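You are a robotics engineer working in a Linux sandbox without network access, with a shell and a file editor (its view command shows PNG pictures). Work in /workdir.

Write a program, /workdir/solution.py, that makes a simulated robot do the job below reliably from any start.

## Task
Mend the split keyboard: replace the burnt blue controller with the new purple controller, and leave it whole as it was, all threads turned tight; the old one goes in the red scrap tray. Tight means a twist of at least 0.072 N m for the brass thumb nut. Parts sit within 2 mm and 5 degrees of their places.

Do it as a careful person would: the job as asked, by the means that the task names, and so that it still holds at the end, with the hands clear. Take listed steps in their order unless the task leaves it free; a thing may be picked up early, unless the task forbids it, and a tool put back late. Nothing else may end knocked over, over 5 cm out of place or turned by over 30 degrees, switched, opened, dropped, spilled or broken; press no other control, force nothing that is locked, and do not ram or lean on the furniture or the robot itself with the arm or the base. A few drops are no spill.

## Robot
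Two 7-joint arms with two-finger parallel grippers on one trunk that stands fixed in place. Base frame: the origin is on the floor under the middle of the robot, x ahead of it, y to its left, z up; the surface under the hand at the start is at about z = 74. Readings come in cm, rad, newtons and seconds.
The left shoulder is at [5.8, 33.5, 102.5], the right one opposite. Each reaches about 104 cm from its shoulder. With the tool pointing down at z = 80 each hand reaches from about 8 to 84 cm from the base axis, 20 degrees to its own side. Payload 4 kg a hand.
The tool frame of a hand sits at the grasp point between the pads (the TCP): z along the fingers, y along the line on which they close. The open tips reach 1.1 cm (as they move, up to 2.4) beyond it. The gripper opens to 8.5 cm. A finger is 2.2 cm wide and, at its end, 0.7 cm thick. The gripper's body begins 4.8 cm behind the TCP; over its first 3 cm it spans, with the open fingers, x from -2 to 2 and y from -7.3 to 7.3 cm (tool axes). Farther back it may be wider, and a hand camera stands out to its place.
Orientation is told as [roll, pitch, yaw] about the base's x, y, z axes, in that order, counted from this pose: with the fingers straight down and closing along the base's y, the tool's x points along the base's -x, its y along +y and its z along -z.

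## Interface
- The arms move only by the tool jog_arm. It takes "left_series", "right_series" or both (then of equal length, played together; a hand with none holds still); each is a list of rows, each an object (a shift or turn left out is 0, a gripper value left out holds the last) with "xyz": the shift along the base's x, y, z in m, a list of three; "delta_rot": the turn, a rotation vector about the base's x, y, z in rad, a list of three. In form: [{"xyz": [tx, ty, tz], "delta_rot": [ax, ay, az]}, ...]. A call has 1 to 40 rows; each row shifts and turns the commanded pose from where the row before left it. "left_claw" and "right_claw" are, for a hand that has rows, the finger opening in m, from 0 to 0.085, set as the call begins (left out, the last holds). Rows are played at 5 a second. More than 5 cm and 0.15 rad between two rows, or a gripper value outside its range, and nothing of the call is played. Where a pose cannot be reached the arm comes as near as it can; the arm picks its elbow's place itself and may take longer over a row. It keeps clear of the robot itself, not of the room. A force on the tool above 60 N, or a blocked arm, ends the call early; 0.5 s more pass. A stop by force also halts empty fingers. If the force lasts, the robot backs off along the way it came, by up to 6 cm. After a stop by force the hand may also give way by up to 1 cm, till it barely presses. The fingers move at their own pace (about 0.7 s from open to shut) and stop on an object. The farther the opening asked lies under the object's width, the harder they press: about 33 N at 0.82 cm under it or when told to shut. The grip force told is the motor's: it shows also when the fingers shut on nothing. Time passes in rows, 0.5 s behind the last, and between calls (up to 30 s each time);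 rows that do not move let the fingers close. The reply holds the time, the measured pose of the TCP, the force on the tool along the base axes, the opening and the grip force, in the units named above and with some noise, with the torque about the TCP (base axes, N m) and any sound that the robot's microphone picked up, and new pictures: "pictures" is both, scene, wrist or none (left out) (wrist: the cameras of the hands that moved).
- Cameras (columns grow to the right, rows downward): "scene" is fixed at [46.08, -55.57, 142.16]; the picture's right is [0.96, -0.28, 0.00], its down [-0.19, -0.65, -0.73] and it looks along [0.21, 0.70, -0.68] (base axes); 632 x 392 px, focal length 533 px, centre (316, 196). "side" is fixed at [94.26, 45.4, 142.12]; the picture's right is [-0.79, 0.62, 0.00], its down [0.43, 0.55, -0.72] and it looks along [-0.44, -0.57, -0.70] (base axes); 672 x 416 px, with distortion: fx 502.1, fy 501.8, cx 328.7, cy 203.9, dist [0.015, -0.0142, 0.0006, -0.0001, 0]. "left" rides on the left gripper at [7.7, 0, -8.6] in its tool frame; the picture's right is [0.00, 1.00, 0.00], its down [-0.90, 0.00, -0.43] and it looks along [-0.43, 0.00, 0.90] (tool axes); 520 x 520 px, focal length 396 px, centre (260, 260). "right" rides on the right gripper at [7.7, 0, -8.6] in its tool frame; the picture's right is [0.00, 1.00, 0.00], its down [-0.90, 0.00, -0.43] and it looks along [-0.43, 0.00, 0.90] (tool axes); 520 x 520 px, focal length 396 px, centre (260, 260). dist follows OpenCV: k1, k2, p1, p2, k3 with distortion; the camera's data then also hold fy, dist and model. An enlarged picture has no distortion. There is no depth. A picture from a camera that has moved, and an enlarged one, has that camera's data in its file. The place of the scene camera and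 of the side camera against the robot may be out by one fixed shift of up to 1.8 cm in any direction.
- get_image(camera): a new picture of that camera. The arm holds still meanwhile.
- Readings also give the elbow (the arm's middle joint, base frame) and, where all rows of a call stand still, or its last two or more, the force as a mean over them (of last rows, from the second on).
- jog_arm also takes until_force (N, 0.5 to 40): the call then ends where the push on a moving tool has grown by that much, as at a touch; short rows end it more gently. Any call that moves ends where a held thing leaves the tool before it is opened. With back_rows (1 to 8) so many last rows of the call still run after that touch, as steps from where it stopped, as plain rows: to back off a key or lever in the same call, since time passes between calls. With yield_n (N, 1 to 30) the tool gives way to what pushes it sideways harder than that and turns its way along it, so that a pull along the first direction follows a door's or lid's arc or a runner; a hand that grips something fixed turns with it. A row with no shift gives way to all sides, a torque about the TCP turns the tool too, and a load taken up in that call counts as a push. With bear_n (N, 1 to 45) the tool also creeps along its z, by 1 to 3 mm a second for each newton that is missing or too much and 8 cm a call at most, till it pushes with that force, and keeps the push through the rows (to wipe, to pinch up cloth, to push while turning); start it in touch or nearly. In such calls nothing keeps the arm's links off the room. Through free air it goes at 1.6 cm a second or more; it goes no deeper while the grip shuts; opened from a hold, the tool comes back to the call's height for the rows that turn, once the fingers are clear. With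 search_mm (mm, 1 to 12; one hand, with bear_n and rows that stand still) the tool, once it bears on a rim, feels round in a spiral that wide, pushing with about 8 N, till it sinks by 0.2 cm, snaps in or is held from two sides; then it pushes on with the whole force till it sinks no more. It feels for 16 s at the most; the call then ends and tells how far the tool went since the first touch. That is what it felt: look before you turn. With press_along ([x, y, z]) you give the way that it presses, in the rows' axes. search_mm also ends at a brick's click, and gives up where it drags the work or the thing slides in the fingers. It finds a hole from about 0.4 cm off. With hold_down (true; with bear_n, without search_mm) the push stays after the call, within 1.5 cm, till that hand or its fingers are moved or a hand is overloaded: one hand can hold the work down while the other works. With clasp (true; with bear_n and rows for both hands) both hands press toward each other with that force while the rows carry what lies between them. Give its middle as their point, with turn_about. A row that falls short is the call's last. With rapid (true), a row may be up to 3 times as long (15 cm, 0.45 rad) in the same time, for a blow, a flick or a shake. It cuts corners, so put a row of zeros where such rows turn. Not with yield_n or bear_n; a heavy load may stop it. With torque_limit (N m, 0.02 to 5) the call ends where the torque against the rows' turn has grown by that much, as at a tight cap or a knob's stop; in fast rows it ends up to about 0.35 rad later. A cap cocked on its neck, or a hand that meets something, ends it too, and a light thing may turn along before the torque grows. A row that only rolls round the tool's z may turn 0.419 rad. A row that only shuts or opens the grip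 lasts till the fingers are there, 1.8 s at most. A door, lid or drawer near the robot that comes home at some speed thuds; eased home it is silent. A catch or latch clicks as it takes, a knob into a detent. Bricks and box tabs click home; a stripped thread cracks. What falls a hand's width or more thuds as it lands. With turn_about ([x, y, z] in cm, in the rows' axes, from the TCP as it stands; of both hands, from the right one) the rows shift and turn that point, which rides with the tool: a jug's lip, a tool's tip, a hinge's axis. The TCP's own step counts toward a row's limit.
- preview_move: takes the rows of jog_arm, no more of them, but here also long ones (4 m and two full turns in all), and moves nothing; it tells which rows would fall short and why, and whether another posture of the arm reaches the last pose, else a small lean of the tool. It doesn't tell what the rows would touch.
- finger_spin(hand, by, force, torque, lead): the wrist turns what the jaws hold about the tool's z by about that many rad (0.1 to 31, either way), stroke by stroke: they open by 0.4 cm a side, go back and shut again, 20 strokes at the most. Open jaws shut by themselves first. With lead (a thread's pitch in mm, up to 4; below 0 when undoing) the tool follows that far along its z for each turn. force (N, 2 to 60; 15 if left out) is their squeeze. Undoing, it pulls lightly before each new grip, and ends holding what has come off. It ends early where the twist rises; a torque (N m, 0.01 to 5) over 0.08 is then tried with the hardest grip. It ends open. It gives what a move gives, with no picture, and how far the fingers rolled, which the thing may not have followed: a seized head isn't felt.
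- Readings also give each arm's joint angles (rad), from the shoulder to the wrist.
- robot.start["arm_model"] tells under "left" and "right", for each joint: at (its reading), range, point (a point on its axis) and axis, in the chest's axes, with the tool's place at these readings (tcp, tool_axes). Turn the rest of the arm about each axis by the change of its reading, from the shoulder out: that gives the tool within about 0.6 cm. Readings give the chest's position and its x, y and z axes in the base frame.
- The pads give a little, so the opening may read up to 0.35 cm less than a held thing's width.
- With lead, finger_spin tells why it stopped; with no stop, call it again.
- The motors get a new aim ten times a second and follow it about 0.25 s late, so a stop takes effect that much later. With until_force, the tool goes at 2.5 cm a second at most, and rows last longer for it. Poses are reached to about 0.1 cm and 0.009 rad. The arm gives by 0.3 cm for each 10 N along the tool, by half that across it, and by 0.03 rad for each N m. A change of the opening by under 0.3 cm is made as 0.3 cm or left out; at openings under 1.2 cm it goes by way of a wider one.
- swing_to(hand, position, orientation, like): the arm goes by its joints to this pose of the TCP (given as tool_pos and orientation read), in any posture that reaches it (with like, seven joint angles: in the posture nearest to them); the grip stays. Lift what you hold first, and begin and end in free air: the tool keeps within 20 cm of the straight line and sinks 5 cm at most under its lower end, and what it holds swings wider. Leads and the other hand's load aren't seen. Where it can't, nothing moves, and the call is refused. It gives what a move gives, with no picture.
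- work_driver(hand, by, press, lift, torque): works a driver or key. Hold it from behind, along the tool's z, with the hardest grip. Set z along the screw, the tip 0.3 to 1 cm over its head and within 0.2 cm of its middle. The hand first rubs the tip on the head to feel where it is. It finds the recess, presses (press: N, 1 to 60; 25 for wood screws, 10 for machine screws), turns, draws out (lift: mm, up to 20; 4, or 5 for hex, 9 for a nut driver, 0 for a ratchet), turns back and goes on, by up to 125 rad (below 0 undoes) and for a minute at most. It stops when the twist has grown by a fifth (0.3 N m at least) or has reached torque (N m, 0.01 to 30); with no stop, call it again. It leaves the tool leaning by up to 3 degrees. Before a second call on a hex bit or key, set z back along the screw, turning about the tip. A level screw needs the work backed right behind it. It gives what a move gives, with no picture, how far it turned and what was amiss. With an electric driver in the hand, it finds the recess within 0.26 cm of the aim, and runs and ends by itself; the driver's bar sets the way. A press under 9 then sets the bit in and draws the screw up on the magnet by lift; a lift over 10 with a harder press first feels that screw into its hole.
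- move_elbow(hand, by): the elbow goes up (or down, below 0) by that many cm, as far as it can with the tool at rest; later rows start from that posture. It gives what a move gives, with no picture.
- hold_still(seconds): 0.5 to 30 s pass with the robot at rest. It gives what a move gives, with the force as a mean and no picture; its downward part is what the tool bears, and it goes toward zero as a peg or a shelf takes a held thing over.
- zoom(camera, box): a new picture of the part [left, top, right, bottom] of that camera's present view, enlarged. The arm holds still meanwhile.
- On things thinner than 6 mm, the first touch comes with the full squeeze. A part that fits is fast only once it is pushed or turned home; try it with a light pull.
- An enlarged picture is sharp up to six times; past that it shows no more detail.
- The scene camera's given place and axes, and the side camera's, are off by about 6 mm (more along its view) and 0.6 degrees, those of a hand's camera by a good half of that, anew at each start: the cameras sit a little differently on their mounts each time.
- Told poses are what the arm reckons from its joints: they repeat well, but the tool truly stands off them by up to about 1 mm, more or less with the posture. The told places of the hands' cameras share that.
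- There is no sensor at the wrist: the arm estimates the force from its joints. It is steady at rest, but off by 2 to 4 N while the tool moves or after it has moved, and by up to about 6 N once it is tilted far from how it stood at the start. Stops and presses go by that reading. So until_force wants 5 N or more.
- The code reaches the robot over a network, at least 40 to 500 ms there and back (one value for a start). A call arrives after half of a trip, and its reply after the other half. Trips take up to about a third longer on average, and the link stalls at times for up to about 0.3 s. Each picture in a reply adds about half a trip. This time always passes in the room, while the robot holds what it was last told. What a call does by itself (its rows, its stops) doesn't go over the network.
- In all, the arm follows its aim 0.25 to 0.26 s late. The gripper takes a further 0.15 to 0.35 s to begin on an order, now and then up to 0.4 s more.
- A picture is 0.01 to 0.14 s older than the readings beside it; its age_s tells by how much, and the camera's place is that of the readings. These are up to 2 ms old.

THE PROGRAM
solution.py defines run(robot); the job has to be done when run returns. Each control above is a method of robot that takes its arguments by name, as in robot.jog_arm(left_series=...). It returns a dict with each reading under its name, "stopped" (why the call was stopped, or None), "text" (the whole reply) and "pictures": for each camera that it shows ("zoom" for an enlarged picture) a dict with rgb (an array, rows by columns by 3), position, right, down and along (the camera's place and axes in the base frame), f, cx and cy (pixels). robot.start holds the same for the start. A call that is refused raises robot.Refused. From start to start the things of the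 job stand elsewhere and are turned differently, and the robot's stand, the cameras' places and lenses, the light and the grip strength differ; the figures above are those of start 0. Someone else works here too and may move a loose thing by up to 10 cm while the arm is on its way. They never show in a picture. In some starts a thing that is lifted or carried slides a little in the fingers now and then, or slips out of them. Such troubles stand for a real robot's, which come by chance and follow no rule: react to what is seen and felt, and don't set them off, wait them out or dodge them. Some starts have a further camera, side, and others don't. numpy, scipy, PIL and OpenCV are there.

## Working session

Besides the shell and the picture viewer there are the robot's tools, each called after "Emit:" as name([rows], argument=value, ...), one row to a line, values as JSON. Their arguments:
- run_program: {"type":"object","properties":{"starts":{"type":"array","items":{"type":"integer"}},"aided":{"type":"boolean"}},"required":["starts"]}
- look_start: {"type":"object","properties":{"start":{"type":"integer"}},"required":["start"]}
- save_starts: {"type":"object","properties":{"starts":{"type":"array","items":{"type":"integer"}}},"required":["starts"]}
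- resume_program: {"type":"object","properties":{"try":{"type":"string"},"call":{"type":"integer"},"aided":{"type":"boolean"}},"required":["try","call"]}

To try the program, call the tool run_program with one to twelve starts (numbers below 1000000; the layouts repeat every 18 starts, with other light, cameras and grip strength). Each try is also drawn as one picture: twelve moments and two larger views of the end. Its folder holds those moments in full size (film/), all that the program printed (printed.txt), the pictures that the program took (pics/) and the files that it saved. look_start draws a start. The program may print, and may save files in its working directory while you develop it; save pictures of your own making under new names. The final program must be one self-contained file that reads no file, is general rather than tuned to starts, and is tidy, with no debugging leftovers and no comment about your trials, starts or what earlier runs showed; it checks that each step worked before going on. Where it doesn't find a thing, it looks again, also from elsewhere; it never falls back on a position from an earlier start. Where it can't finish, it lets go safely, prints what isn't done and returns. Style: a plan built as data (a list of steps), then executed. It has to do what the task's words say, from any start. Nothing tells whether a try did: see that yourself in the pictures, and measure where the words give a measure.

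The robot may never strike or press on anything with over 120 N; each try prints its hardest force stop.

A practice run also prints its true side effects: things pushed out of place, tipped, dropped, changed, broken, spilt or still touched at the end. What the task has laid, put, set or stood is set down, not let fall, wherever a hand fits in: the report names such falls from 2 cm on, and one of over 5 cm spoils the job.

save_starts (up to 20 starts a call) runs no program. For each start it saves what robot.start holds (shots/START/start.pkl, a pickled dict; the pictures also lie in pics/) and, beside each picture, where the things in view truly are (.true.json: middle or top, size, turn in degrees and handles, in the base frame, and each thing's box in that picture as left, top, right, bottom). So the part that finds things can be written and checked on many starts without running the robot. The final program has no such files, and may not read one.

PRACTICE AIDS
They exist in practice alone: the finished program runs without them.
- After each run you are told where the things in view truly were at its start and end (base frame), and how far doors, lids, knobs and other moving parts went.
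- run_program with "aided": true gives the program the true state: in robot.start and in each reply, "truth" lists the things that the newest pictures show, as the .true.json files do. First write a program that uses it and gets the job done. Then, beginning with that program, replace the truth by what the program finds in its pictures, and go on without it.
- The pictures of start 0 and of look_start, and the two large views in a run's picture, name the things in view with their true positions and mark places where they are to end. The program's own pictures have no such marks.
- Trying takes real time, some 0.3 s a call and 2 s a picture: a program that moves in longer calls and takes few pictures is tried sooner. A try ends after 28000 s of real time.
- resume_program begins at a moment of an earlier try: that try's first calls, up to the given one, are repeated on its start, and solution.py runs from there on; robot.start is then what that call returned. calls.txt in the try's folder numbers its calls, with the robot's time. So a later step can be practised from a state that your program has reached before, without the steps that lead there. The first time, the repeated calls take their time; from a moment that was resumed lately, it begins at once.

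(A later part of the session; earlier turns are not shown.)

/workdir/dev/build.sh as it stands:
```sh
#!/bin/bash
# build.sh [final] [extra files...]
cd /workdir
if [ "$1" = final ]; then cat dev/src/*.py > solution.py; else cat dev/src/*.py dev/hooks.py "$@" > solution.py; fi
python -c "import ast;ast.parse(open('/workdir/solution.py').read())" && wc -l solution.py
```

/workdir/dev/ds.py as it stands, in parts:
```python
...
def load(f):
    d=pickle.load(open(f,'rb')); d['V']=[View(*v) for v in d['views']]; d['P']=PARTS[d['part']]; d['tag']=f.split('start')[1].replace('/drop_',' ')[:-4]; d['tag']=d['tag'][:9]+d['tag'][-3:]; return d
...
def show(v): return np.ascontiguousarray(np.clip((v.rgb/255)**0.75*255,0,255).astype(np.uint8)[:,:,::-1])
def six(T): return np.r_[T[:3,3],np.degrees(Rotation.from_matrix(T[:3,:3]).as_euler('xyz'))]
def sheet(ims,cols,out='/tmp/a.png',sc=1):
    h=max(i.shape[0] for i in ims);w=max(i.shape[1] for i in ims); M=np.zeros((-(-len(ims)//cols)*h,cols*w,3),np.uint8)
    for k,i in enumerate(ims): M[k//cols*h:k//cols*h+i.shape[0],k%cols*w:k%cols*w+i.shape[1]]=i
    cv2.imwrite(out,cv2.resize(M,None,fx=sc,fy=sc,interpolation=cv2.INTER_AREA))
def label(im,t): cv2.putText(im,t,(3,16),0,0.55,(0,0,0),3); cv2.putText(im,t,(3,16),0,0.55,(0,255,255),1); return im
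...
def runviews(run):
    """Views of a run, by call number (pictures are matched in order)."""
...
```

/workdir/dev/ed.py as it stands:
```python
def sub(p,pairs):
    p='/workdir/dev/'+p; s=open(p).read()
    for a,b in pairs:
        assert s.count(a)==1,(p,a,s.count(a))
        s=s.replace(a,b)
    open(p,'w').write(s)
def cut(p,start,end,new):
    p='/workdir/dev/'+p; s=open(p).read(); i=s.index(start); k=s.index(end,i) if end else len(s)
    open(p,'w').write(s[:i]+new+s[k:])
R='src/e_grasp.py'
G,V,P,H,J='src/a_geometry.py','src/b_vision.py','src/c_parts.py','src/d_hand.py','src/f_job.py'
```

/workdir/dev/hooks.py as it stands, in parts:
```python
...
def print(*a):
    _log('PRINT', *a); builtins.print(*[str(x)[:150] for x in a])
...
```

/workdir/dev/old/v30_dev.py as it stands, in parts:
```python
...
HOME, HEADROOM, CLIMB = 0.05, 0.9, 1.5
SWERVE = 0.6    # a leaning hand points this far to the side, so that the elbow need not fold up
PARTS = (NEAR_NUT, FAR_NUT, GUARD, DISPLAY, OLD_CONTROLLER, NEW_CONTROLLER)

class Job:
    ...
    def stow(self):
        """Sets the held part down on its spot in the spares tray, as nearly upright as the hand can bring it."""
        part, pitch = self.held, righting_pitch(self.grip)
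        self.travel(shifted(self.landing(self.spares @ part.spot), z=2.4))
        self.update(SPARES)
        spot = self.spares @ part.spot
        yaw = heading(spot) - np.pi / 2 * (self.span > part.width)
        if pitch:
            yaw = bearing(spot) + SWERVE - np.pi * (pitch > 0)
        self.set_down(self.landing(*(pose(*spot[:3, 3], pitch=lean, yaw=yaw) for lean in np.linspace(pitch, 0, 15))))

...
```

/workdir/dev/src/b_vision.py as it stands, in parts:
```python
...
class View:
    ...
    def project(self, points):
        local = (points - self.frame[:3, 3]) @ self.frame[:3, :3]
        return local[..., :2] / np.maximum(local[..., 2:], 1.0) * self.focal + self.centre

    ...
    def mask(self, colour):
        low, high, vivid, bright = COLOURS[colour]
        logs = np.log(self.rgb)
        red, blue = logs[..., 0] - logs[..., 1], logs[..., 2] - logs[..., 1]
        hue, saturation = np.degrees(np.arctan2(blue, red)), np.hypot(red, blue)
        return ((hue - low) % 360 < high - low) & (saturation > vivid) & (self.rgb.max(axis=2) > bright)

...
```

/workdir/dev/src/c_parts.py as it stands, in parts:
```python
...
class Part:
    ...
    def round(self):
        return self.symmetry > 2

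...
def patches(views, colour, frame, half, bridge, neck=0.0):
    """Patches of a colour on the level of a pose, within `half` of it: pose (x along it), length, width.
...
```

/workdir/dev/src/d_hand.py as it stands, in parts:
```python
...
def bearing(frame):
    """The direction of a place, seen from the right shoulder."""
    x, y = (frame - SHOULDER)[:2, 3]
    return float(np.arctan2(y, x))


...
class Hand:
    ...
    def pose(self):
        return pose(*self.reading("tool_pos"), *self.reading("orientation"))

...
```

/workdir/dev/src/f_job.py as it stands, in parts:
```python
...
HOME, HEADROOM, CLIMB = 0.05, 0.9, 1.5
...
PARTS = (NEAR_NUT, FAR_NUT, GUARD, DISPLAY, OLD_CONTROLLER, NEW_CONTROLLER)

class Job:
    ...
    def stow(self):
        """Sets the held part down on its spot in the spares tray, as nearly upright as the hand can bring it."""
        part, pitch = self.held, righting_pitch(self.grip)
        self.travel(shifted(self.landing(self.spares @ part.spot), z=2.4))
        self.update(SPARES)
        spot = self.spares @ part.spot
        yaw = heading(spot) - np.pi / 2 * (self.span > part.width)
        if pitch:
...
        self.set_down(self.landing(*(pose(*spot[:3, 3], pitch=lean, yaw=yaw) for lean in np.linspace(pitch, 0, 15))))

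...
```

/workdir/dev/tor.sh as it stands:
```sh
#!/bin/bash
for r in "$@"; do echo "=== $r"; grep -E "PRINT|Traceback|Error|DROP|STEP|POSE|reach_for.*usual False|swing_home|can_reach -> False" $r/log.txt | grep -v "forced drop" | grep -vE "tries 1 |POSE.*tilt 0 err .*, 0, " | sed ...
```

```bash
cd /workdir && grep -E "LEAN|back" runs/031_start1/log.txt | cut -c12-170; grep -hE "let_go" runs/02[89]*/log.txt | grep -E ", +(6[0-9]|5[0-9]|-4[0-9])\.[0-9]* *," | sed -E 's/ +/ /g' | cut -c1-170 | head -30
```

```text
EAN 1.12 (52,-29) sw -0.90 [  1.48   1.39   1.14   2.16  -0.08   0.12  -1.64 109.4 ] min j6 0.12 ez 109 miss 0.08 0.00
    back [-0.246, 0.539, -0.499, 1.639, 0.29, 1.035, 2.798] 138.69
LEAN 1.12 (52,-29) sw -0.55 [  1.33   1.28   0.93   2.45  -0.42  -0.61  -1.12 113.9 ] min j6 -0.61 ez 113 miss 0.07 0.00
     back [-0.225, 0.531, -0.464, 1.642, 0.265, 1.026, 2.813] 138.89
LEAN 1.12 (52,-29) sw -0.25 [  0.39   0.75   0.1    2.53  -0.37  -0.93  -0.14 133.3 ] min j6 -0.93 ez 133 miss 0.10 0.28
     back [0.026, 0.485, -0.084, 1.648, 0.051, 1.007, 3.011] 139.69
LEAN 1.12 (52,-29) sw +1.00 [ -1.26   1.46  -1.14   2.     0.21   0.33   1.6  107.8 ] min j6 0.29 ez 107 miss 0.06 0.00
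     back [-0.574, 0.787, -1.171, 1.632, 0.764, 1.241, 2.388] 132.61
LEAN 1.12 (52,-29) sw +1.30 [ -1.13   1.42  -1.09   1.73   0.06   0.75   1.83 109.4 ] min j6 0.70 ez 109 miss 0.03 0.01
     back [-0.559, 0.766, -1.121, 1.627, 0.726, 1.22, 2.431] 133.2
LEAN 1.12 (58,-16) sw -0.90 [  1.53   1.37   1.12   1.92   0.18   0.22  -1.82 110.42] min j6 0.23 ez 110 miss 0.10 0.01
     back [-0.021, 0.754, -0.637, 1.309, 0.445, 1.218, 2.499] 133.4
LEAN 1.12 (58,-16) sw -0.55 [  1.47   1.33   1.07   2.22  -0.17  -0.44  -1.28 111.8 ] min j6 -0.44 ez 111 miss 0.09 0.01
     back [-0.012, 0.754, -0.63, 1.307, 0.45, 1.216, 2.498] 133.39
LEAN 1.12 (58,-16) sw -0.25 [  1.06   1.12   0.69   2.39  -0.21  -1.1   -0.74 120.41] min j6 -1.10 ez 120 miss 0.08 0.01
     back [-0.054, 0.778, -0.721, 1.306, 0.515, 1.239, 2.457] 132.7
LEAN 1.12 (58,-16) sw +1.00 [ -0.86   1.48  -1.18   1.75   0.21   0.42   1.54 106.7 ] min j6 0.42 ez 106 miss 0.07 0.01
     back [-0.162, 0.885, -1.011, 1.297, 0.738, 1.346, 2.316] 129.5
LEAN 1.12 (58,-16) sw +1.30 [ -0.73   1.47  -1.13   1.44   0.08   0.88   1.76 107.21] min j6 0.79 ez 107 miss 0.09 0.00
     back [-0.161, 0.874, -0.997, 1.304, 0.724, 1.332, 2.316] 129.9
LEAN 1.12 (70,-28) sw -0.90 [  1.05   1.3    0.96   1.61   0.55   0.4   -2.03 113.2 ] min j6 0.40 ez 113 miss 0.12 0.00
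     back [-0.15, 0.993, -0.686, 0.824, 0.56, 1.461, 2.81] 125.79
LEAN 1.12 (70,-28) sw -0.55 [  1.13   1.41   1.18   1.93   0.17  -0.27  -1.6  108.5 ] min j6 -0.27 ez 108 miss 0.03 0.00
      back [-0.148, 0.997, -0.684, 0.812, 0.557, 1.473, 2.813] 125.61
 LEAN 1.12 (70,-28) sw -0.25 [  0.79   1.15   0.77   2.09  -0.15  -0.83  -0.77 119.4 ] min j6 -0.83 ez 119 miss 0.15 0.01
      back [-0.147, 1.007, -0.707, 0.805, 0.585, 1.484, 2.796] 125.3
 LEAN 1.12 (70,-28) sw +1.00 [ -0.91   1.52  -1.21   1.44   0.18   0.55   1.52 105.1 ] min j6 0.54 ez 105 miss 0.09 0.00
      back [-0.192, 1.052, -0.899, 0.798, 0.747, 1.532, 2.738] 123.79
 LEAN 1.12 (70,-28) sw +1.30 [ -0.75   1.52  -1.13   1.04   0.05   1.06   1.73 105.18] min j6 1.06 ez 105 miss 0.12 0.01
      back [-0.194, 1.044, -0.883, 0.813, 0.737, 1.517, 2.733] 124.1
 LEAN -0.87 (52,-29) sw -0.90 [  0.41   0.82  -0.29   2.14   1.6    1.06   0.27 131.4 ] min j6 0.65 ez 131 miss 0.12 0.00
      back [-0.555, 0.763, -1.117, 1.625, 0.721, 1.22, 2.419] 133.3
 LEAN -0.87 (52,-29) sw -0.55 [  0.16   0.84  -0.49   2.39   2.09   1.18   0.2  130.81] min j6 0.85 ez 130 miss 0.07 0.01
      back [-0.559, 0.756, -1.108, 1.63, 0.71, 1.21, 2.438] 133.5
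 LEAN -0.87 (52,-29) sw -0.25 [ -0.1    0.9   -0.59   2.53   2.5    1.27   0.32 129.  ] min j6 1.27 ez 129 miss 0.10 0.00
      back [-0.515, 0.712, -1.014, 1.623, 0.644, 1.178, 2.496] 134.71
 LEAN -0.87 (58,-16) sw -0.90 [  0.8    0.84   0.08   1.9    1.45   0.78   0.53 130.41] min j6 0.57 ez 130 miss 0.05 0.01
      back [-0.061, 0.777, -0.726, 1.314, 0.518, 1.232, 2.454] 132.79
 LEAN -0.87 (58,-16) sw -0.55 [  0.36   0.84  -0.41   2.13   2.05   1.     0.43 130.72] min j6 1.00 ez 130 miss 0.05 0.00
      back [-0.154, 0.874, -0.983, 1.293, 0.714, 1.335, 2.332] 129.91
 LEAN -0.87 (58,-16) sw -0.25 [  0.14   0.85  -0.49   2.26   2.47   0.98   0.45 130.39] min j6 0.98 ez 130 miss 0.10 0.01
      back [-0.077, 0.796, -0.782, 1.306, 0.565, 1.257, 2.419] 132.21
 LEAN -0.87 (70,-28) sw -0.90 [  0.34   0.96  -0.16   1.56   1.42   0.94   0.82 126.7 ] min j6 0.70 ez 126 miss 0.11 0.00
      back [-0.178, 1.025, -0.803, 0.808, 0.661, 1.501, 2.768] 124.7
 LEAN -0.87 (70,-28) sw -0.55 [  0.19   0.89  -0.23   1.83   1.94   0.78   0.64 129.22] min j6 0.54 ez 129 miss 0.12 0.01
      back [-0.218, 1.073, -0.99, 0.808, 0.819, 1.548, 2.71] 123.0
 LEAN -0.87 (70,-28) sw -0.25 [ -0.11   0.89  -0.47   1.95   2.36   0.75   0.69 129.11] min j6 0.75 ez 129 miss 0.06 0.01
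      back [-0.183, 1.038, -0.846, 0.799, 0.702, 1.52, 2.759] 124.19
 460.6 #146 let_go -> (array([ 67.91 , -25.44 , 77.35 , 0. , 64.286, -172.288]), [0.386, 1.121, 0.367, 2.154, 0.07, -1.225, -0.356])
 646.4 #236 let_go -> (array([ 59.42 , -26.85 , 77.24 , 0.401, 64.572, -172.288]), [0.143, 1.161, 0.058, 2.4, 0.03, -1.545, -0.042])
1253.2 #510 let_go -> (array([ 58.69 , -27.06 , 78.54 , -0.115, 64.515, -173.091]), [-0.134, 1.166, -0.284, 2.429, 0.012, -1.543, 0.295])
1522.9 #652 let_go -> (array([ 60.56 , -26.7 , 78.31 , 0.115, -49.79 , 6.875]), [-0.398, 1.047, -0.707, 2.283, 2.793, 1.004, 0.731])
 318.8 #108 let_go -> (array([ 70.41 , -21.23 , 77.25 , -0.401, 64.171, -169.825]), [0.443, 1.117, 0.367, 2.054, 0.07, -1.119, -0.368])
 471.9 #166 let_go -> (array([ 71.14 , -21.07 , 77.24 , -0.229, 64.171, -169.424]), [-0.62, 1.888, -1.429, 1.991, 3.009, 1.246, -1.403])
1096.8 #440 let_go -> (array([ 62.08 , -27.42 , 77.35 , 0.286, 64.4 , -173.32 ]), [0.845, 1.513, 1.018, 2.347, 0.084, -1.48, -1.136])
1547.1 #622 let_go -> (array([ 70.28 , -25.9 , 77.32 , -0.286, 64.286, -173.835]), [0.216, 1.087, 0.152, 2.075, 0.031, -1.138, -0.15])
1666.2 #668 let_go -> (array([ 70.92 , -25.88 , 77.61 , -0.516, 64.515, -173.835]), [-0.623, 1.592, -1.127, 2.03, 3.018, 1.208, -1.841])
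 267.4 #84 let_go -> (array([ 62.77 , -20.4 , 77.53 , 0.229, 59.817, -166.903]), [0.325, 1.031, 0.152, 2.265, 0.052, -1.196, -0.14])
 555.2 #171 let_go -> (array([ 61.46 , -25.13 , 77.25 , 0.229, 64.171, -171.2 ]), [0.14, 1.126, 0.014, 2.334, 0.017, -1.438, -0.005])
 634.0 #198 let_go -> (array([ 61.46 , -24.96 , 77.23 , 0.286, 63.999, -170.913]), [0.279, 1.129, 0.185, 2.337, 0.031, -1.435, -0.173])
 707.9 #224 let_go -> (array([ 62.39 , -24.67 , 77.68 , -0.688, 64.286, -171.715]), [0.271, 1.112, 0.173, 2.314, 0.037, -1.401, -0.168])
1142.0 #501 let_go -> (array([ 60.97 , -23.09 , 77.36 , -0.229, 64.229, -169.309]), [0.312, 1.133, 0.187, 2.344, 0.037, -1.449, -0.176])
1208.8 #527 let_go -> (array([ 62.09 , -22.92 , 77.6 , 0. , 64.286, -169.08 ]), [0.323, 1.117, 0.202, 2.314, 0.042, -1.403, -0.188])
 570.5 #198 let_go -> (array([ 64.64 , -35.66 , 78.72 , 0.286, 64.4 , 177.903]), [0.061, 1.066, 0.147, 2.274, 0.028, -1.319, -0.134])
 640.6 #224 let_go -> (array([ 63.87 , -35.94 , 78.99 , 0.172, 64.4 , 178.19 ]), [-0.22, 1.079, -0.192, 2.29, 0.01, -1.333, 0.192])
 708.4 #250 let_go -> (array([ 64.68 , -35.87 , 78.04 , 0.401, 64.515, 178.133]), [-0.175, 1.096, -0.143, 2.257, 0.007, -1.33, 0.147])
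 783.7 #277 let_go -> (array([ 62.71 , -35.81 , 78.1 , 0.458, 64.286, 178.19 ]), [-0.045, 1.094, 0.019, 2.321, 0.017, -1.396, -0.009])
 985.2 #381 let_go -> (array([ 55.71 , -26.55 , 77.8 , -0.286, 55.233, -172.403]), [0.248, 1.011, 0.173, 2.492, 0.073, -1.321, -0.15])
1124.5 #439 let_go -> (array([ 54.42 , -26.53 , 78.11 , 0.286, 63.999, -171.715]), [-0.62, 1.651, -0.946, 2.531, 0.051, -1.716, 1.19])
 508.6 #181 let_go -> (array([ 55.14 , -17.91 , 78.27 , 0.401, 63.999, -162.032]), [0.089, 1.183, -0.236, 2.475, 0.014, -1.607, 0.255])
```

```bash
cd /workdir && python - <<'E'
exec(open('dev/ed.py').read())
sub(J,[("SWERVE = 0.6    # a leaning hand points this far to the side, so that the elbow need not fold up\n",
"LEANING_YAWS = (-0.8, -1.85)    # from the arm's line, for a hand that leans back or forward: they keep the wrist bent\n"),
("yaw = bearing(spot) + SWERVE - np.pi * (pitch > 0)","yaw = bearing(spot) + LEANING_YAWS[pitch > 0]")])
E
dev/build.sh dev/x_torture.py
```

```text
1623 solution.py
```

Emit:
run_program(starts=[4,5,7,8,9,12], aided=true)

```text
start 4: the program ran to its end; ended at 1791 s after 739 calls; force stops 0; side effects: none; picture: runs/032_start4/film.png
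truly, at the start (base frame, cm): green acrylic guard middle [60.2, -5.2, 77.6], turned -90.0 degrees; new purple controller middle [57.6, -22.9, 75.0], turned -85.0 degrees; red display module middle [60.4, -5.2, 76.8], turned -90.0 degrees; brass thumb nut middle [63.4, -6.5, 78.3], turned -90.0 degrees; brass thumb nut middle [57.0, -3.9, 78.3], turned -90.0 degrees; burnt blue controller middle [61.0, -5.2, 75.9], turned -90.0 degrees; scrap top [61.2, 22.8, 74.4], turned -102.0 degrees; red scrap tray middle [61.2, 22.8, 75.1], turned -102.0 degrees; beige spares tray middle [61.6, -28.5, 74.6], turned -85.0 degrees; split keyboard half middle [59.0, 0.0, 76.3], turned -90.0 degrees; yellow duster middle [59.3, 50.7, 76.7], its own corners [[61.0, 46.5, 74.5], [70.8, 50.3, 74.5], [63.3, 44.2, 74.5], [48.0, 51.3, 74.1]], 25% lying open; blue cloth basket middle [63.0, 51.0, 75.7], turned -90.0 degrees
truly, at the end (base frame, cm): green acrylic guard middle [60.1, -5.3, 77.6], turned -90.0 degrees; new purple controller middle [60.9, -5.3, 75.9], turned -90.0 degrees; red display module middle [60.2, -5.3, 76.8], turned -90.0 degrees; brass thumb nut middle [63.2, -6.6, 78.3], turned -46.0 degrees; brass thumb nut middle [56.8, -4.0, 78.3], turned 15.0 degrees; burnt blue controller middle [59.1, 20.2, 74.8], turned 129.0 degrees; scrap top [61.2, 22.8, 74.4], turned -102.0 degrees; beige spares tray middle [61.6, -28.5, 74.6], turned -85.0 degrees; split keyboard half middle [58.9, -0.1, 76.3], turned -90.0 degrees; yellow duster middle [59.3, 50.7, 76.7], its own corners [[61.0, 46.5, 74.5], [70.8, 50.3, 74.5], [63.3, 44.2, 74.5], [48.0, 51.3, 74.1]], 25% lying open

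start 5: the program ran to its end; ended at 2069 s after 829 calls; force stops 0; side effects: none; picture: runs/032_start5/film.png
truly, at the start (base frame, cm): green acrylic guard middle [65.2, -5.2, 77.6], turned -90.0 degrees; new purple controller middle [63.1, -22.9, 75.0], turned -101.0 degrees; red display module middle [65.4, -5.2, 76.8], turned -90.0 degrees; brass thumb nut middle [68.4, -6.5, 78.3], turned -90.0 degrees; brass thumb nut middle [62.0, -3.9, 78.3], turned -90.0 degrees; burnt blue controller middle [66.0, -5.2, 75.9], turned -90.0 degrees; scrap top [58.8, 18.9, 74.4], turned -112.0 degrees; red scrap tray middle [58.8, 18.9, 75.1], turned -112.0 degrees; beige spares tray middle [65.4, -29.5, 74.6], turned -101.0 degrees; split keyboard half middle [64.0, 0.0, 76.3], turned -90.0 degrees
truly, at the end (base frame, cm): green acrylic guard middle [65.2, -5.2, 77.6], turned -90.0 degrees; new purple controller middle [66.0, -5.2, 75.9], turned -90.0 degrees; red display module middle [65.4, -5.2, 76.8], turned -90.0 degrees; brass thumb nut middle [68.4, -6.5, 78.3], turned -68.0 degrees; brass thumb nut middle [62.0, -3.9, 78.3], turned -168.0 degrees; burnt blue controller middle [58.4, 18.5, 74.8], turned -136.0 degrees; scrap top [58.8, 18.9, 74.4], turned -112.0 degrees; beige spares tray middle [65.3, -30.4, 74.6], turned -101.0 degrees; split keyboard half middle [64.0, 0.0, 76.3], turned -90.0 degrees

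start 7: the program ran to its end; ended at 1837 s after 768 calls; force stops 0; side effects: none; picture: runs/032_start7/film.png
truly, at the start (base frame, cm): green acrylic guard middle [65.2, 4.8, 77.6], turned -90.0 degrees; new purple controller middle [62.7, -10.4, 75.0], turned -117.0 degrees; red display module middle [65.4, 4.8, 76.8], turned -90.0 degrees; brass thumb nut middle [68.4, 3.5, 78.3], turned -90.0 degrees; brass thumb nut middle [62.0, 6.1, 78.3], turned -90.0 degrees; burnt blue controller middle [66.0, 4.8, 75.9], turned -90.0 degrees; scrap top [64.5, 32.7, 74.4], turned -99.0 degrees; beige spares tray middle [63.1, -17.4, 74.6], turned -117.0 degrees; red scrap tray middle [64.5, 32.7, 75.1], turned -99.0 degrees; split keyboard half middle [64.0, 10.0, 76.3], turned -90.0 degrees
truly, at the end (base frame, cm): green acrylic guard middle [65.2, 4.8, 77.6], turned -90.0 degrees; new purple controller middle [66.0, 4.8, 75.9], turned -90.0 degrees; red display module middle [65.4, 4.8, 76.8], turned -90.0 degrees; brass thumb nut middle [68.3, 3.5, 78.3], turned -103.0 degrees; brass thumb nut middle [62.0, 6.1, 78.3], turned -135.0 degrees; burnt blue controller middle [64.7, 32.4, 75.3], turned 49.0 degrees; scrap top [64.4, 32.8, 74.4], turned -99.0 degrees; split keyboard half middle [64.0, 10.0, 76.3], turned -90.0 degrees; beige spares tray middle [63.1, -17.4, 74.6], turned -117.0 degrees; split keyboard leaflet middle [93.5, 4.2, 87.3], turned -103.0 degrees; red scrap tray middle [64.4, 32.8, 75.1], turned -99.0 degrees
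FAILED put the burnt controller in the scrap tray

start 8: the program ran to its end; ended at 1305 s after 579 calls; force stops 0; side effects: none; picture: runs/032_start8/film.png
truly, at the start (base frame, cm): green acrylic guard middle [60.2, -10.2, 77.6], turned -90.0 degrees; new purple controller middle [56.8, -20.6, 75.0], turned -97.0 degrees; red display module middle [60.4, -10.2, 76.8], turned -90.0 degrees; brass thumb nut middle [63.4, -11.5, 78.3], turned -90.0 degrees; brass thumb nut middle [57.0, -8.9, 78.3], turned -90.0 degrees; burnt blue controller middle [61.0, -10.2, 75.9], turned -90.0 degrees; scrap top [53.9, 13.1, 74.4], turned -82.0 degrees; red scrap tray middle [53.9, 13.1, 75.1], turned -82.0 degrees; beige spares tray middle [59.5, -26.9, 74.6], turned -97.0 degrees; split keyboard half middle [59.0, -5.0, 76.3], turned -90.0 degrees; yellow duster middle [59.3, 45.7, 76.7], its own corners [[61.0, 41.5, 74.5], [70.8, 45.3, 74.5], [63.3, 39.2, 74.5], [48.0, 46.3, 74.1]], 25% lying open; blue cloth basket middle [63.0, 46.0, 75.7], turned -90.0 degrees
truly, at the end (base frame, cm): green acrylic guard middle [61.6, -33.3, 75.3], turned -97.0 degrees; new purple controller middle [61.0, -10.1, 75.9], turned -90.0 degrees; red display module middle [60.1, -14.5, 74.5], turned 112.0 degrees; brass thumb nut middle [63.6, -26.6, 74.9], turned 161.0 degrees; brass thumb nut middle [64.1, -21.6, 74.9], turned 23.0 degrees; burnt blue controller middle [53.2, 12.4, 75.0], turned -46.0 degrees; scrap top [53.9, 13.1, 74.4], turned -82.0 degrees; beige spares tray middle [59.5, -27.1, 74.6], turned -97.0 degrees; split keyboard half middle [59.0, -4.9, 76.3], turned -90.0 degrees; red scrap tray middle [53.9, 13.1, 75.1], turned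 -82.0 degrees; yellow duster middle [59.3, 45.7, 76.7], its own corners [[61.0, 41.5, 74.5], [70.8, 45.3, 74.5], [63.3, 39.2, 74.5], [48.0, 46.3, 74.1]], 25% lying open
FAILED plug in the display

start 9: the program ran to its end; ended at 1928 s after 769 calls; force stops 0; side effects: none; picture: runs/032_start9/film.png
truly, at the start (base frame, cm): green acrylic guard middle [65.2, -0.2, 77.6], turned -90.0 degrees; new purple controller middle [62.7, -15.9, 75.0], turned -80.0 degrees; red display module middle [65.4, -0.2, 76.8], turned -90.0 degrees; brass thumb nut middle [68.4, -1.5, 78.3], turned -90.0 degrees; brass thumb nut middle [62.0, 1.1, 78.3], turned -90.0 degrees; burnt blue controller middle [66.0, -0.2, 75.9], turned -90.0 degrees; scrap top [60.7, 23.8, 74.4], turned -79.0 degrees; red scrap tray middle [60.7, 23.8, 75.1], turned -79.0 degrees; split keyboard half middle [64.0, 5.0, 76.3], turned -90.0 degrees; yellow duster middle [64.3, 55.6, 76.7], its own corners [[66.1, 51.4, 74.5], [75.8, 55.3, 74.5], [68.3, 49.2, 74.5], [53.0, 56.2, 74.1]], 25% lying open; beige spares tray middle [67.1, -21.2, 74.6], turned -80.0 degrees; blue cloth basket middle [68.0, 56.0, 75.7], turned -90.0 degrees
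truly, at the end (base frame, cm): green acrylic guard middle [65.2, -0.2, 77.6], turned -90.0 degrees; new purple controller middle [66.0, -0.2, 75.9], turned -90.0 degrees; red display module middle [65.4, -0.2, 76.8], turned -90.0 degrees; brass thumb nut middle [68.4, -1.5, 78.3], turned -145.0 degrees; brass thumb nut middle [62.0, 1.1, 78.3], turned -112.0 degrees; burnt blue controller middle [60.3, 23.3, 75.0], turned -43.0 degrees; scrap top [60.7, 23.8, 74.4], turned -79.0 degrees; beige spares tray middle [67.2, -21.2, 74.6], turned -80.0 degrees; split keyboard half middle [64.0, 5.0, 76.3], turned -90.0 degrees

start 12: the program ran to its end; ended at 1944 s after 728 calls; force stops 0; side effects: none; picture: runs/032_start12/film.png
truly, at the start (base frame, cm): green acrylic guard middle [55.2, -10.2, 77.6], turned -90.0 degrees; new purple controller middle [54.4, -23.7, 75.0], turned -118.0 degrees; red display module middle [55.4, -10.2, 76.8], turned -90.0 degrees; brass thumb nut middle [58.4, -11.5, 78.3], turned -90.0 degrees; brass thumb nut middle [52.0, -8.9, 78.3], turned -90.0 degrees; burnt blue controller middle [56.0, -10.2, 75.9], turned -90.0 degrees; scrap top [50.5, 17.6, 74.4], turned -67.0 degrees; red scrap tray middle [50.5, 17.6, 75.1], turned -67.0 degrees; beige spares tray middle [54.7, -30.6, 74.6], turned -118.0 degrees; split keyboard half middle [54.0, -5.0, 76.3], turned -90.0 degrees; split keyboard leaflet middle [84.1, -11.7, 87.3], turned -82.0 degrees; yellow duster middle [54.3, 45.7, 76.7], its own corners [[56.0, 41.5, 74.5], [65.8, 45.3, 74.5], [58.3, 39.2, 74.5], [43.0, 46.3, 74.1]], 25% lying open
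truly, at the end (base frame, cm): green acrylic guard middle [55.1, -10.3, 77.6], turned -90.0 degrees; new purple controller middle [55.9, -10.4, 75.8], turned -90.0 degrees; red display module middle [55.3, -10.4, 76.8], turned -90.0 degrees; brass thumb nut middle [58.3, -11.7, 78.3], turned -94.0 degrees; brass thumb nut middle [51.9, -9.1, 78.3], turned 85.0 degrees; burnt blue controller middle [50.0, 16.9, 75.0], turned -42.0 degrees; scrap top [50.6, 17.6, 74.4], turned -67.0 degrees; beige spares tray middle [54.7, -30.5, 74.6], turned -118.0 degrees; split keyboard half middle [53.9, -5.2, 76.3], turned -90.0 degrees; yellow duster middle [54.3, 45.7, 76.7], its own corners [[56.0, 41.5, 74.5], [65.8, 45.3, 74.5], [58.3, 39.2, 74.5], [43.0, 46.3, 74.1]], 25% lying open; split keyboard leaflet middle [84.1, -11.7, 87.3], turned -82.0 degrees; blue cloth basket middle [58.0, 46.0, 75.7], turned -90.0 degrees
```

```bash
cd /workdir; dev/tor.sh runs/032_* | grep -vE "POSE|reach_for|can_reach"
```

```text
=== runs/032_start12
198.1 #57 DROP near nut from h 6.8
273.9 #92 STEP ok take off the near nut tries 2 time 209
450.2 #142 DROP guard from h 4.3
573.0 #196 STEP ok take off the guard tries 2 time 151
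602.4 #210 DROP display from h 4.0
648.7 #230 PRINT unplug the display: the fingers missed the display
779.5 #284 STEP ok unplug the display tries 3 time 206
808.9 #298 DROP burnt controller from h 4.0
920.2 #340 STEP ok put the burnt controller in the scrap tray tries 2 time 140
1070.5 #405 DROP display from h 4.6
1221.5 #477 STEP ok plug in the display tries 2 time 213
1347.2 #533 DROP near nut from h 6.7
1676.8 #642 STEP ok screw the near nut tight tries 2 time 385
1729.9 #665 DROP far nut from h 3.1
1939.1 #727 STEP ok screw the far nut tight tries 2 time 262
=== runs/032_start4
323.3 #93 DROP far nut from h 6.7
437.6 #146 STEP ok take off the far nut tries 2 time 245
461.1 #160 DROP guard from h 4.4
576.5 #220 STEP ok take off the guard tries 2 time 138
601.5 #234 DROP display from h 4.2
645.4 #255 PRINT unplug the display: the fingers missed the display
827.3 #339 STEP ok unplug the display tries 3 time 250
853.2 #353 DROP burnt controller from h 4.4
875.3 #364 STEP ok put the burnt controller in the scrap tray tries 2 time 48
927.7 #387 DROP new controller from h 2.9
1064.3 #451 STEP ok plug in the new controller tries 2 time 189
1179.4 #514 DROP guard from h 4.3
1294.4 #573 STEP ok put the guard back tries 2 time 161
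1340.5 #596 DROP near nut from h 4.6
1598.4 #679 STEP ok screw the near nut tight tries 2 time 304
=== runs/032_start5
192.3 #57 DROP near nut from h 6.0
252.9 #86 STEP ok take off the near nut tries 2 time 194
390.1 #117 DROP far nut from h 6.8
424.7 #131 PRINT take off the far nut: the far thumb nut is no longer where it was
509.8 #168 STEP ok take off the far nut tries 3 time 256
534.4 #182 DROP guard from h 4.7
649.8 #236 STEP ok take off the guard tries 2 time 139
674.8 #250 DROP display from h 6.3
819.3 #311 STEP ok unplug the display tries 2 time 169
844.4 #325 DROP burnt controller from h 6.4
947.9 #367 STEP ok put the burnt controller in the scrap tray tries 2 time 128
1002.0 #390 DROP new controller from h 6.4
1126.3 #450 STEP ok plug in the new controller tries 2 time 178
1184.2 #479 DROP display from h 6.3
1317.7 #541 STEP ok plug in the display tries 2 time 191
1365.8 #564 DROP guard from h 3.1
1434.5 #600 STEP ok put the guard back tries 2 time 116
1482.9 #623 DROP near nut from h 4.2
1505.2 #638 PRINT screw the near nut tight: the fingers can't get at the near thumb nut
1556.7 #658 PRINT screw the near nut tight: the fingers missed the near thumb nut
1814.0 #744 STEP ok screw the near nut tight tries 4 time 379
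1866.5 #767 DROP far nut from h 6.5
2064.2 #828 STEP ok screw the far nut tight tries 2 time 250
=== runs/032_start7
187.3 #57 DROP near nut from h 6.2
244.5 #86 STEP ok take off the near nut tries 2 time 193
451.2 #155 DROP display from h 4.6
565.8 #214 STEP ok unplug the display tries 2 time 137
589.1 #228 DROP burnt controller from h 6.4
      6  714.2 #283 PRINT put the burnt controller in the scrap tray: the burnt controller is not to be found
928.3 #401 STEP FAILED put the burnt controller in the scrap tray
975.6 #425 DROP new controller from h 4.5
1106.9 #479 STEP ok plug in the new controller tries 2 time 174
1213.4 #536 DROP guard from h 5.9
1327.9 #595 STEP ok put the guard back tries 2 time 159
1372.3 #618 DROP near nut from h 3.2
1573.5 #677 STEP ok screw the near nut tight tries 2 time 245
1617.7 #700 DROP far nut from h 5.3
1835.4 #767 STEP ok screw the far nut tight tries 2 time 261
=== runs/032_start8
181.6 #57 DROP near nut from h 5.1
289.1 #111 STEP ok take off the near nut tries 2 time 234
417.7 #142 DROP far nut from h 6.5
537.8 #197 STEP ok take off the far nut tries 2 time 248
561.1 #211 DROP guard from h 4.2
666.4 #265 STEP ok take off the guard tries 2 time 128
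722.1 #298 DROP burnt controller from h 6.4
834.7 #353 STEP ok put the burnt controller in the scrap tray tries 2 time 136
886.6 #376 DROP new controller from h 6.4
927.4 #395 PRINT plug in the new controller: the fingers missed the new controller
1060.3 #464 STEP ok plug in the new controller tries 3 time 225
1111.3 #493 DROP display from h 6.1
1132.6 #504 PRINT plug in the display: the fingers can't get at the display
1172.4 #523 PRINT plug in the display: the fingers missed the display
1214.0 #542 PRINT plug in the display: the move was stopped: stopped in row 5 (right hand): the held thing left the tool; the commanded pose is now the measured one
1236.2 #553 PRINT plug in the display: the fingers can't get at the display
1263.8 #564 PRINT plug in the display: the fingers can't get at the display
1291.3 #575 PRINT plug in the display: the fingers can't get at the display
1298.1 #578 STEP FAILED plug in the display
=== runs/032_start9
190.9 #57 DROP near nut from h 5.0
302.6 #111 STEP ok take off the near nut tries 2 time 246
442.2 #142 DROP far nut from h 5.2
626.5 #220 STEP ok take off the far nut tries 2 time 323
649.8 #234 DROP guard from h 6.2
762.7 #287 STEP ok take off the guard tries 2 time 136
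789.1 #301 DROP display from h 3.9
923.8 #362 STEP ok unplug the display tries 2 time 161
1032.7 #410 DROP new controller from h 6.4
1099.4 #446 STEP ok plug in the new controller tries 2 time 121
1154.3 #475 DROP display from h 6.1
1300.2 #543 STEP ok plug in the display tries 2 time 200
1347.1 #566 DROP guard from h 3.0
1415.7 #602 STEP ok put the guard back tries 2 time 115
1463.2 #625 DROP near nut from h 6.7
1726.6 #709 STEP ok screw the near nut tight tries 2 time 310
```

```bash
cd /workdir && awk '{n=substr($2,2)+0} n>=226 && n<=283' runs/032_start7/log.txt | grep -v " fit " | cut -c1-170 | head -40; echo; awk '{n=substr($2,2)+0} n>=493 && n<=556' runs/032_start8/log.txt | grep -v " fit " | cut -c1-200; python - <<'E'
exec(open('/workdir/dev/ds.py').read())
rv=runviews('032_start7'); cs=[c for c in sorted(rv) if 229<=c<=283]; print(cs)
ims=[]
for c in cs[:4]+cs[4:16:3]:
    v=rv[c](); im=show(v); m=v.mask('blue'); im2=im.copy(); im2[m]=(255,255,0); ims.append(label(cv2.resize(im2,(330,330)),str(c)))
for f in sorted(glob.glob('runs/032_start8/drop_display*'))[-5:][::2]:
    d=load('/workdir/'+f); ims+=[label(cv2.resize(show(v),(330,330)),f[-7:-4]) for v in d['V']]+[np.zeros((3,3,3),np.uint8)]
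sheet(ims,4)
E
```

```text
 584.1 #226       TRUE burnt blue contr [66.1, 4.9, 80.1] -90.0 0
 585.6 #227       TRUE burnt blue contr [66.4, 7.1, 75.8] -85.0 0
 589.1 #228 DROP burnt controller from h 6.4
 589.1 #228 PRINT put the burnt controller in the scrap tray: forced drop
 589.1 #228 == freeing the hand
 593.5 #231    lift 3.000 -> None pos [ 65.14   12.35   83.16    0.    -11.631  14.095] F [2.6, -0.8, -1.7] gap 1.88/0.1 []
 593.5 #231 == put the burnt controller in the scrap tray
 610.7 #239    POSE 60 burnt controller true [66.4, 7.1, 75.8] tilt 0 err (array([-0.11,  0.04,  0.  ]), 0, 0)
 610.7 #239    examine burnt controller -> [66.294  7.139 76.05   0.     0.     4.76 ]
 610.7 #239    locate burnt controller -> [66.294  7.139 76.05   0.     0.     4.76 ]
 637.1 #247    POSE 65 burnt controller true [66.4, 7.1, 75.8] tilt 0 err (array([-0.07,  0.03,  0.01]), 0, 0)
 637.1 #247    examine burnt controller -> [66.331  7.131 76.053  0.     0.     4.854]
 637.1 #247    locate burnt controller -> [66.331  7.131 76.053  0.     0.     4.854]
 637.1 #247    rise_over_seat burnt controller -> None
 637.1 #248    can_reach -> True
 637.1 #248 reach_for burnt controller hand [ 66.4   6.5  77.8   0.   45.  -85.1] grip [  0.8   0.   -1.7 -45.    0.   90. ] span 3.3 play 0.70 usual False bite 0.45 risk
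 652.9 #254    push -> False pos [ 66.43    6.54   77.84    0.286  44.92  -84.683] F [0.9, 0.2, 0.3] gap 3.96/0.0 []
 654.9 #255    close_on -> None pos [ 66.43    6.54   77.85    0.286  44.92  -84.683] F [0.9, 0.2, 0.3] gap 3.31/28.5 []
 654.9 #256       TRUE burnt blue contr [66.3, 7.1, 77.0] -85.0 0
 656.7 #256    lift 1.200 -> None pos [ 66.37    6.53   79.03    0.286  44.92  -84.683] F [1.0, -0.5, -2.5] gap 3.31/28.5 []
 656.7 #257       TRUE burnt blue contr [61.7, 30.1, 79.1] 46.0 77
 656.7 #257       TRUE yellow duster [64.3, 60.7, 76.7] None None
 656.7 #257       TRUE blue cloth baske [68.0, 61.0, 75.7] -90.0 0
 665.3 #258       TRUE burnt blue contr [64.4, 33.1, 79.4] 42.0 85
 665.3 #258       TRUE left frame tray [73.5, 52.5, 43.6] -90.0 0
 666.9 #259    update scrap tray -> {'keyboa': [65.216, 4.849, 0.181], 'spares': [63.223, -17.308, -27.062], 'scrap ': [64.608, 32.796, -8.628]}
 666.9 #259 set_down [ 63.342  31.368  77.301   0.    -40.107  48.425]
 666.9 #260       TRUE burnt blue contr [64.6, 32.9, 77.1] 42.0 85
 669.3 #261       TRUE burnt blue contr [64.7, 33.0, 76.1] 41.0 86
 669.3 #261       TRUE red scrap tray [64.6, 32.7, 75.1] -99.0 0
 673.4 #261    push 6 0.100 -> True pos [ 63.33   31.47   76.82    0.    -40.565  48.415] F [0.6, -0.8, 1.2] gap 3.31/28.6 []
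 673.4 #262       TRUE burnt blue contr [64.7, 32.4, 75.3] 49.0 87
 673.4 #262       TRUE red scrap tray [64.4, 32.8, 75.1] -99.0 0
 677.2 #263    let_go -> (array([ 62.46 ,  30.47 ,  78.33 ,   0.   , -39.878,  48.415]), [0.688, 1.206, -0.398, 0.967, 0.824, 0.384, 2.606])
 714.2 #283 PRINT put the burnt controller in the scrap tray: the burnt controller is not to be found
 714.2 #283 == freeing the hand

1111.3 #493 DROP display from h 6.1
1111.3 #493 PRINT plug in the display: forced drop
1111.3 #493 == freeing the hand
1115.8 #496    lift 3.000 -> None pos [ 59.7   -10.06   85.33   -0.286  -0.516  -0.172] F [-0.4, -0.5, -0.7] gap 1.6/0.0 []
1115.8 #496 == plug in the display
1132.6 #504    POSE 126 display true [60.2, -15.0, 74.8] tilt 131 err (array([0.14, 0.02, 0.04]), 129, -1)
1132.6 #504    examine display -> [ 60.438 -15.165  74.693 129.216  -0.186  26.69 ]
1132.6 #504    locate display -> [ 60.438 -15.165  74.693 129.216  -0.186  26.69 ]
1132.6 #504    rise_over_seat display -> None
1132.6 #504 PRINT plug in the display: the fingers can't get at the display
1132.6 #504 == freeing the hand
1138.9 #507    lift 3.000 -> None pos [ 61.73  -16.54   86.32    0.      0.115 138.312] F [1.2, 0.5, 0.1] gap 8.53/0.0 []
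1138.9 #507 == plug in the display
1160.2 #515    POSE 127 display true [60.2, -15.0, 74.8] tilt 131 err (array([0.1 , 0.02, 0.01]), 129, 1)
1160.2 #515    examine display -> [ 60.391 -15.17   74.719 129.142   1.032  26.59 ]
1160.2 #515    locate display -> [ 60.391 -15.17   74.719 129.142   1.032  26.59 ]
1160.2 #515    rise_over_seat display -> None
1160.2 #516    can_reach -> True
1160.2 #516 reach_for display hand [ 60.6 -15.5  77.5   1.   -0.  116.6] grip [  0.3  -0.   -2.8 129.1  -0.  -90. ] span 3.8 play 1.15 usual False bite 0.12 risk 2.02 detour 1.83
1170.4 #522    push -> False pos [ 60.57  -15.47   77.52    0.974  -0.286 116.998] F [0.6, 1.4, -0.4] gap 4.91/0.0 []
1170.4 #523       TRUE red display modu [60.1, -15.0, 74.8] 115.0 131
1172.4 #523 PRINT plug in the display: the fingers missed the display
1172.4 #523 == freeing the hand
1173.5 #525       TRUE red display modu [60.1, -15.0, 74.8] 115.0 134
1176.9 #526    lift 3.000 -> None pos [ 60.57  -15.49   80.5     0.974  -0.286 116.883] F [0.5, -0.8, -1.8] gap 4.6/0.0 []
1176.9 #526 == plug in the display
1198.7 #534    POSE 128 display true [60.1, -15.0, 74.8] tilt 134 err (array([0.12, 0.03, 0.03]), 132, 1)
1198.7 #534    examine display -> [ 60.302 -15.148  74.716 132.507   1.355  24.917]
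1198.7 #534    locate display -> [ 60.302 -15.148  74.716 132.507   1.355  24.917]
1198.7 #534    rise_over_seat display -> None
1198.7 #535    can_reach -> True
1198.7 #535 reach_for display hand [ 60.5 -15.4  77.5  -1.4   0.  -65.1] grip [ -0.3   0.   -2.8 132.5  -0.   90. ] span 3.8 play 1.15 usual False bite 0.11 risk 2.00 detour 2.14
1212.2 #541    push -> False pos [ 60.45  -15.4    77.41   -1.318   0.115 -65.317] F [0.9, 0.3, -0.1] gap 5.0/0.0 []
1212.2 #542    STOP jog_arm stopped in row 5 (right hand): the held thing left the tool; the commanded pose is now the measured one
1212.2 #542       TRUE red display modu [60.1, -14.5, 74.5] 112.0 180
1212.2 #542       TRUE brass thumb nut [63.6, -26.6, 74.9] 161.0 0
1214.0 #542 PRINT plug in the display: the move was stopped: stopped in row 5 (right hand): the held thing left the tool; the commanded pose is now the measured one
1214.0 #542 == freeing the hand
1218.5 #545    lift 3.000 -> None pos [ 60.5   -15.37   80.58   -1.318   0.115 -65.317] F [0.6, 0.4, -0.6] gap 3.97/0.0 []
1218.5 #545 == plug in the display
1236.2 #553    POSE 129 display true [60.1, -14.5, 74.5] tilt 180 err (array([0.16, 0.09, 0.08]), 177, 1)
1236.2 #553    examine display -> [ 60.262 -14.424  74.363 176.749   0.946  22.883]
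1236.2 #553    locate display -> [ 60.262 -14.424  74.363 176.749   0.946  22.883]
1236.2 #553    rise_over_seat display -> None
1236.2 #553 PRINT plug in the display: the fingers can't get at the display
1236.2 #553 == freeing the hand
1242.2 #556    lift 3.000 -> None pos [ 61.55  -15.92   86.26   -0.115   0.115 138.656] F [0.0, 1.1, -2.0] gap 8.53/0.0 []
1242.2 #556 == plug in the display
[233, 235, 237, 239, 241, 243, 245, 247, 259, 265, 267, 269, 271, 273, 275, 277, 279, 281, 283]
```

View /tmp/a.png

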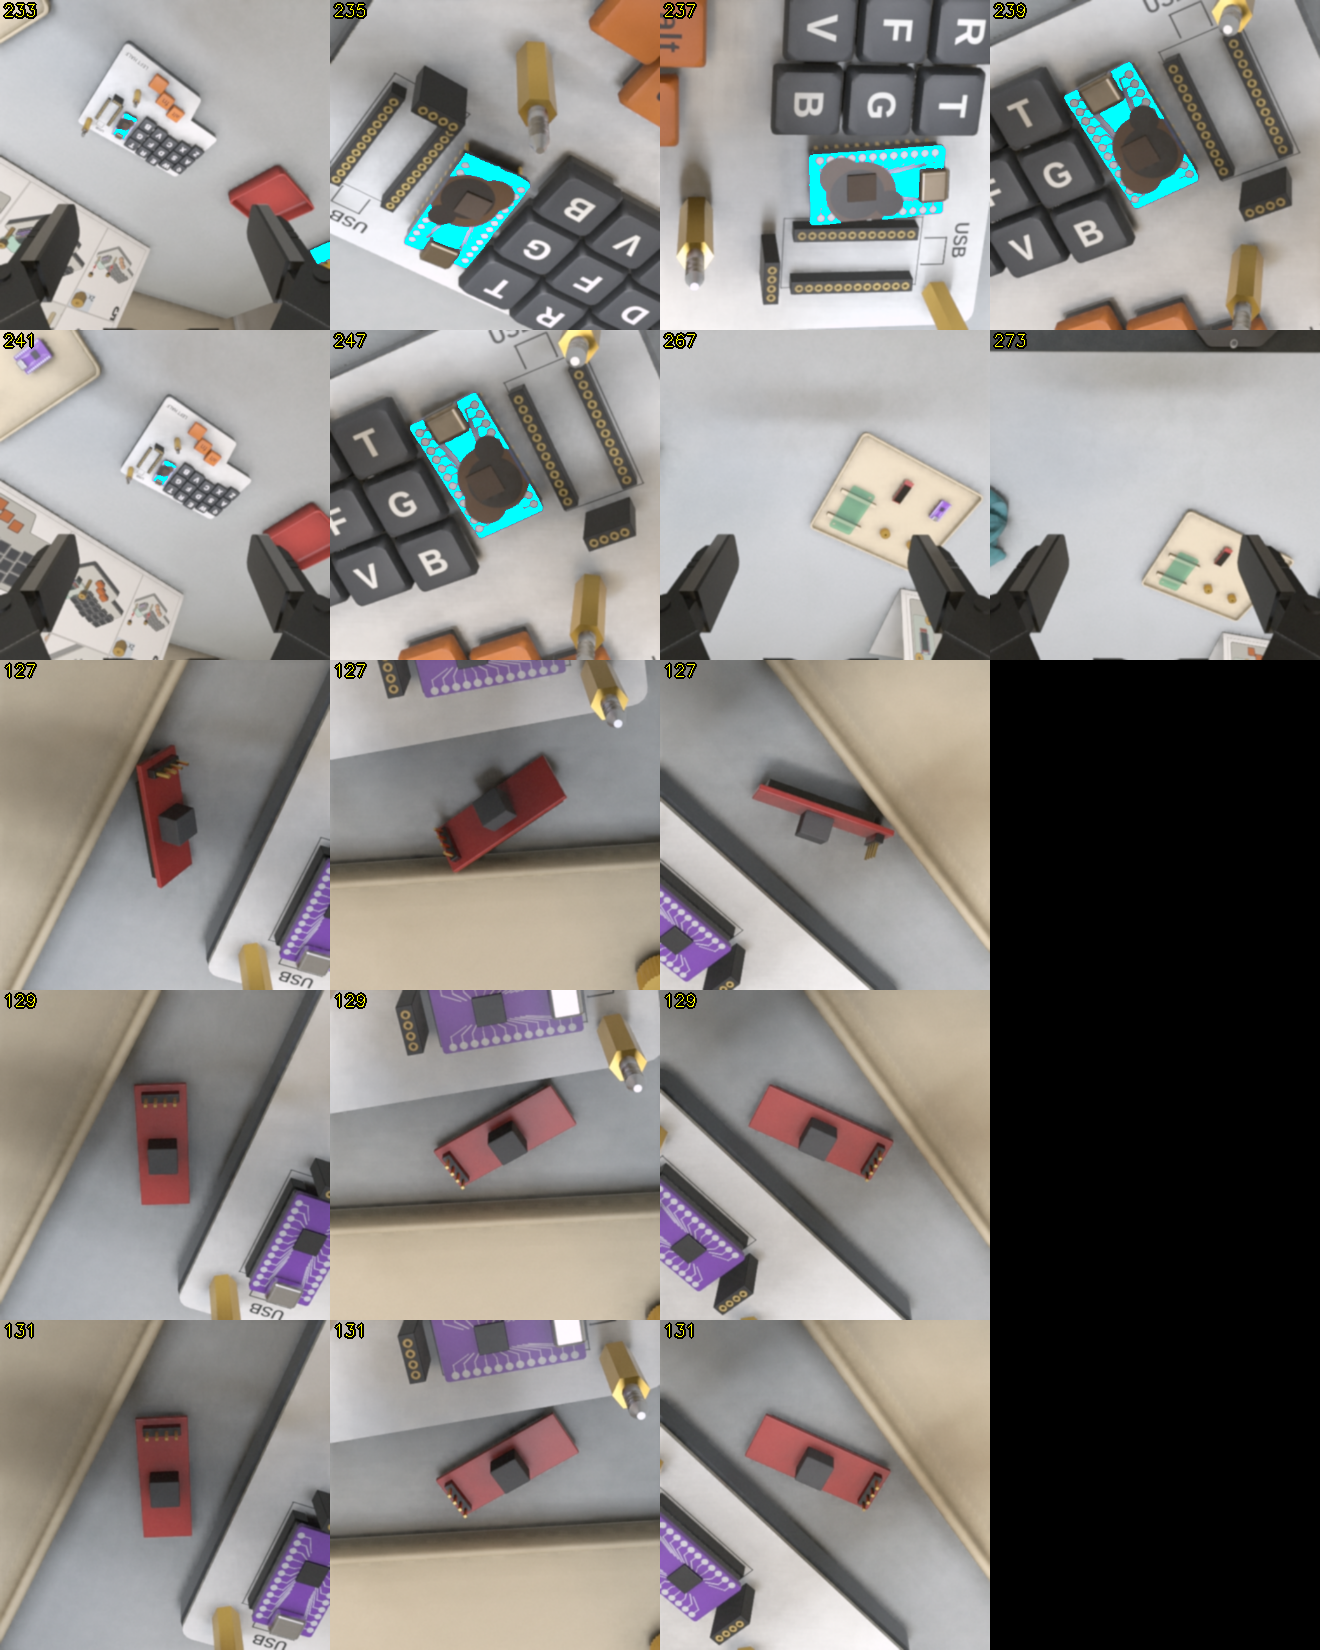

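```bash
cd /workdir && python - <<'E'
exec(open('/workdir/dev/ds.py').read())
rv=runviews('032_start7'); ims=[]
for c in (265,271,277,283):
    v=rv[c](); im=show(v); m=v.mask('blue'); p=np.int32(v.project(np.array([64.7,32.4,75.3]))); 
    im2=im.copy(); im2[m]=(255,255,0)
    for x in (im,im2): ims.append(label(cv2.resize(cv2.getRectSubPix(x,(110,110),tuple(map(float,p))),(330,330)),str(c)))
    print([(six(a)[:2],round(l,1),round(w,1)) for a,l,w in patches([v],'blue',pose(64,32,75.2),60,0.36)][:5])
sheet(ims,4)
E
```

```text
[(array([70.32, 64.48]), np.float32(28.2), np.float32(28.2))]
[]
[]
[]
```

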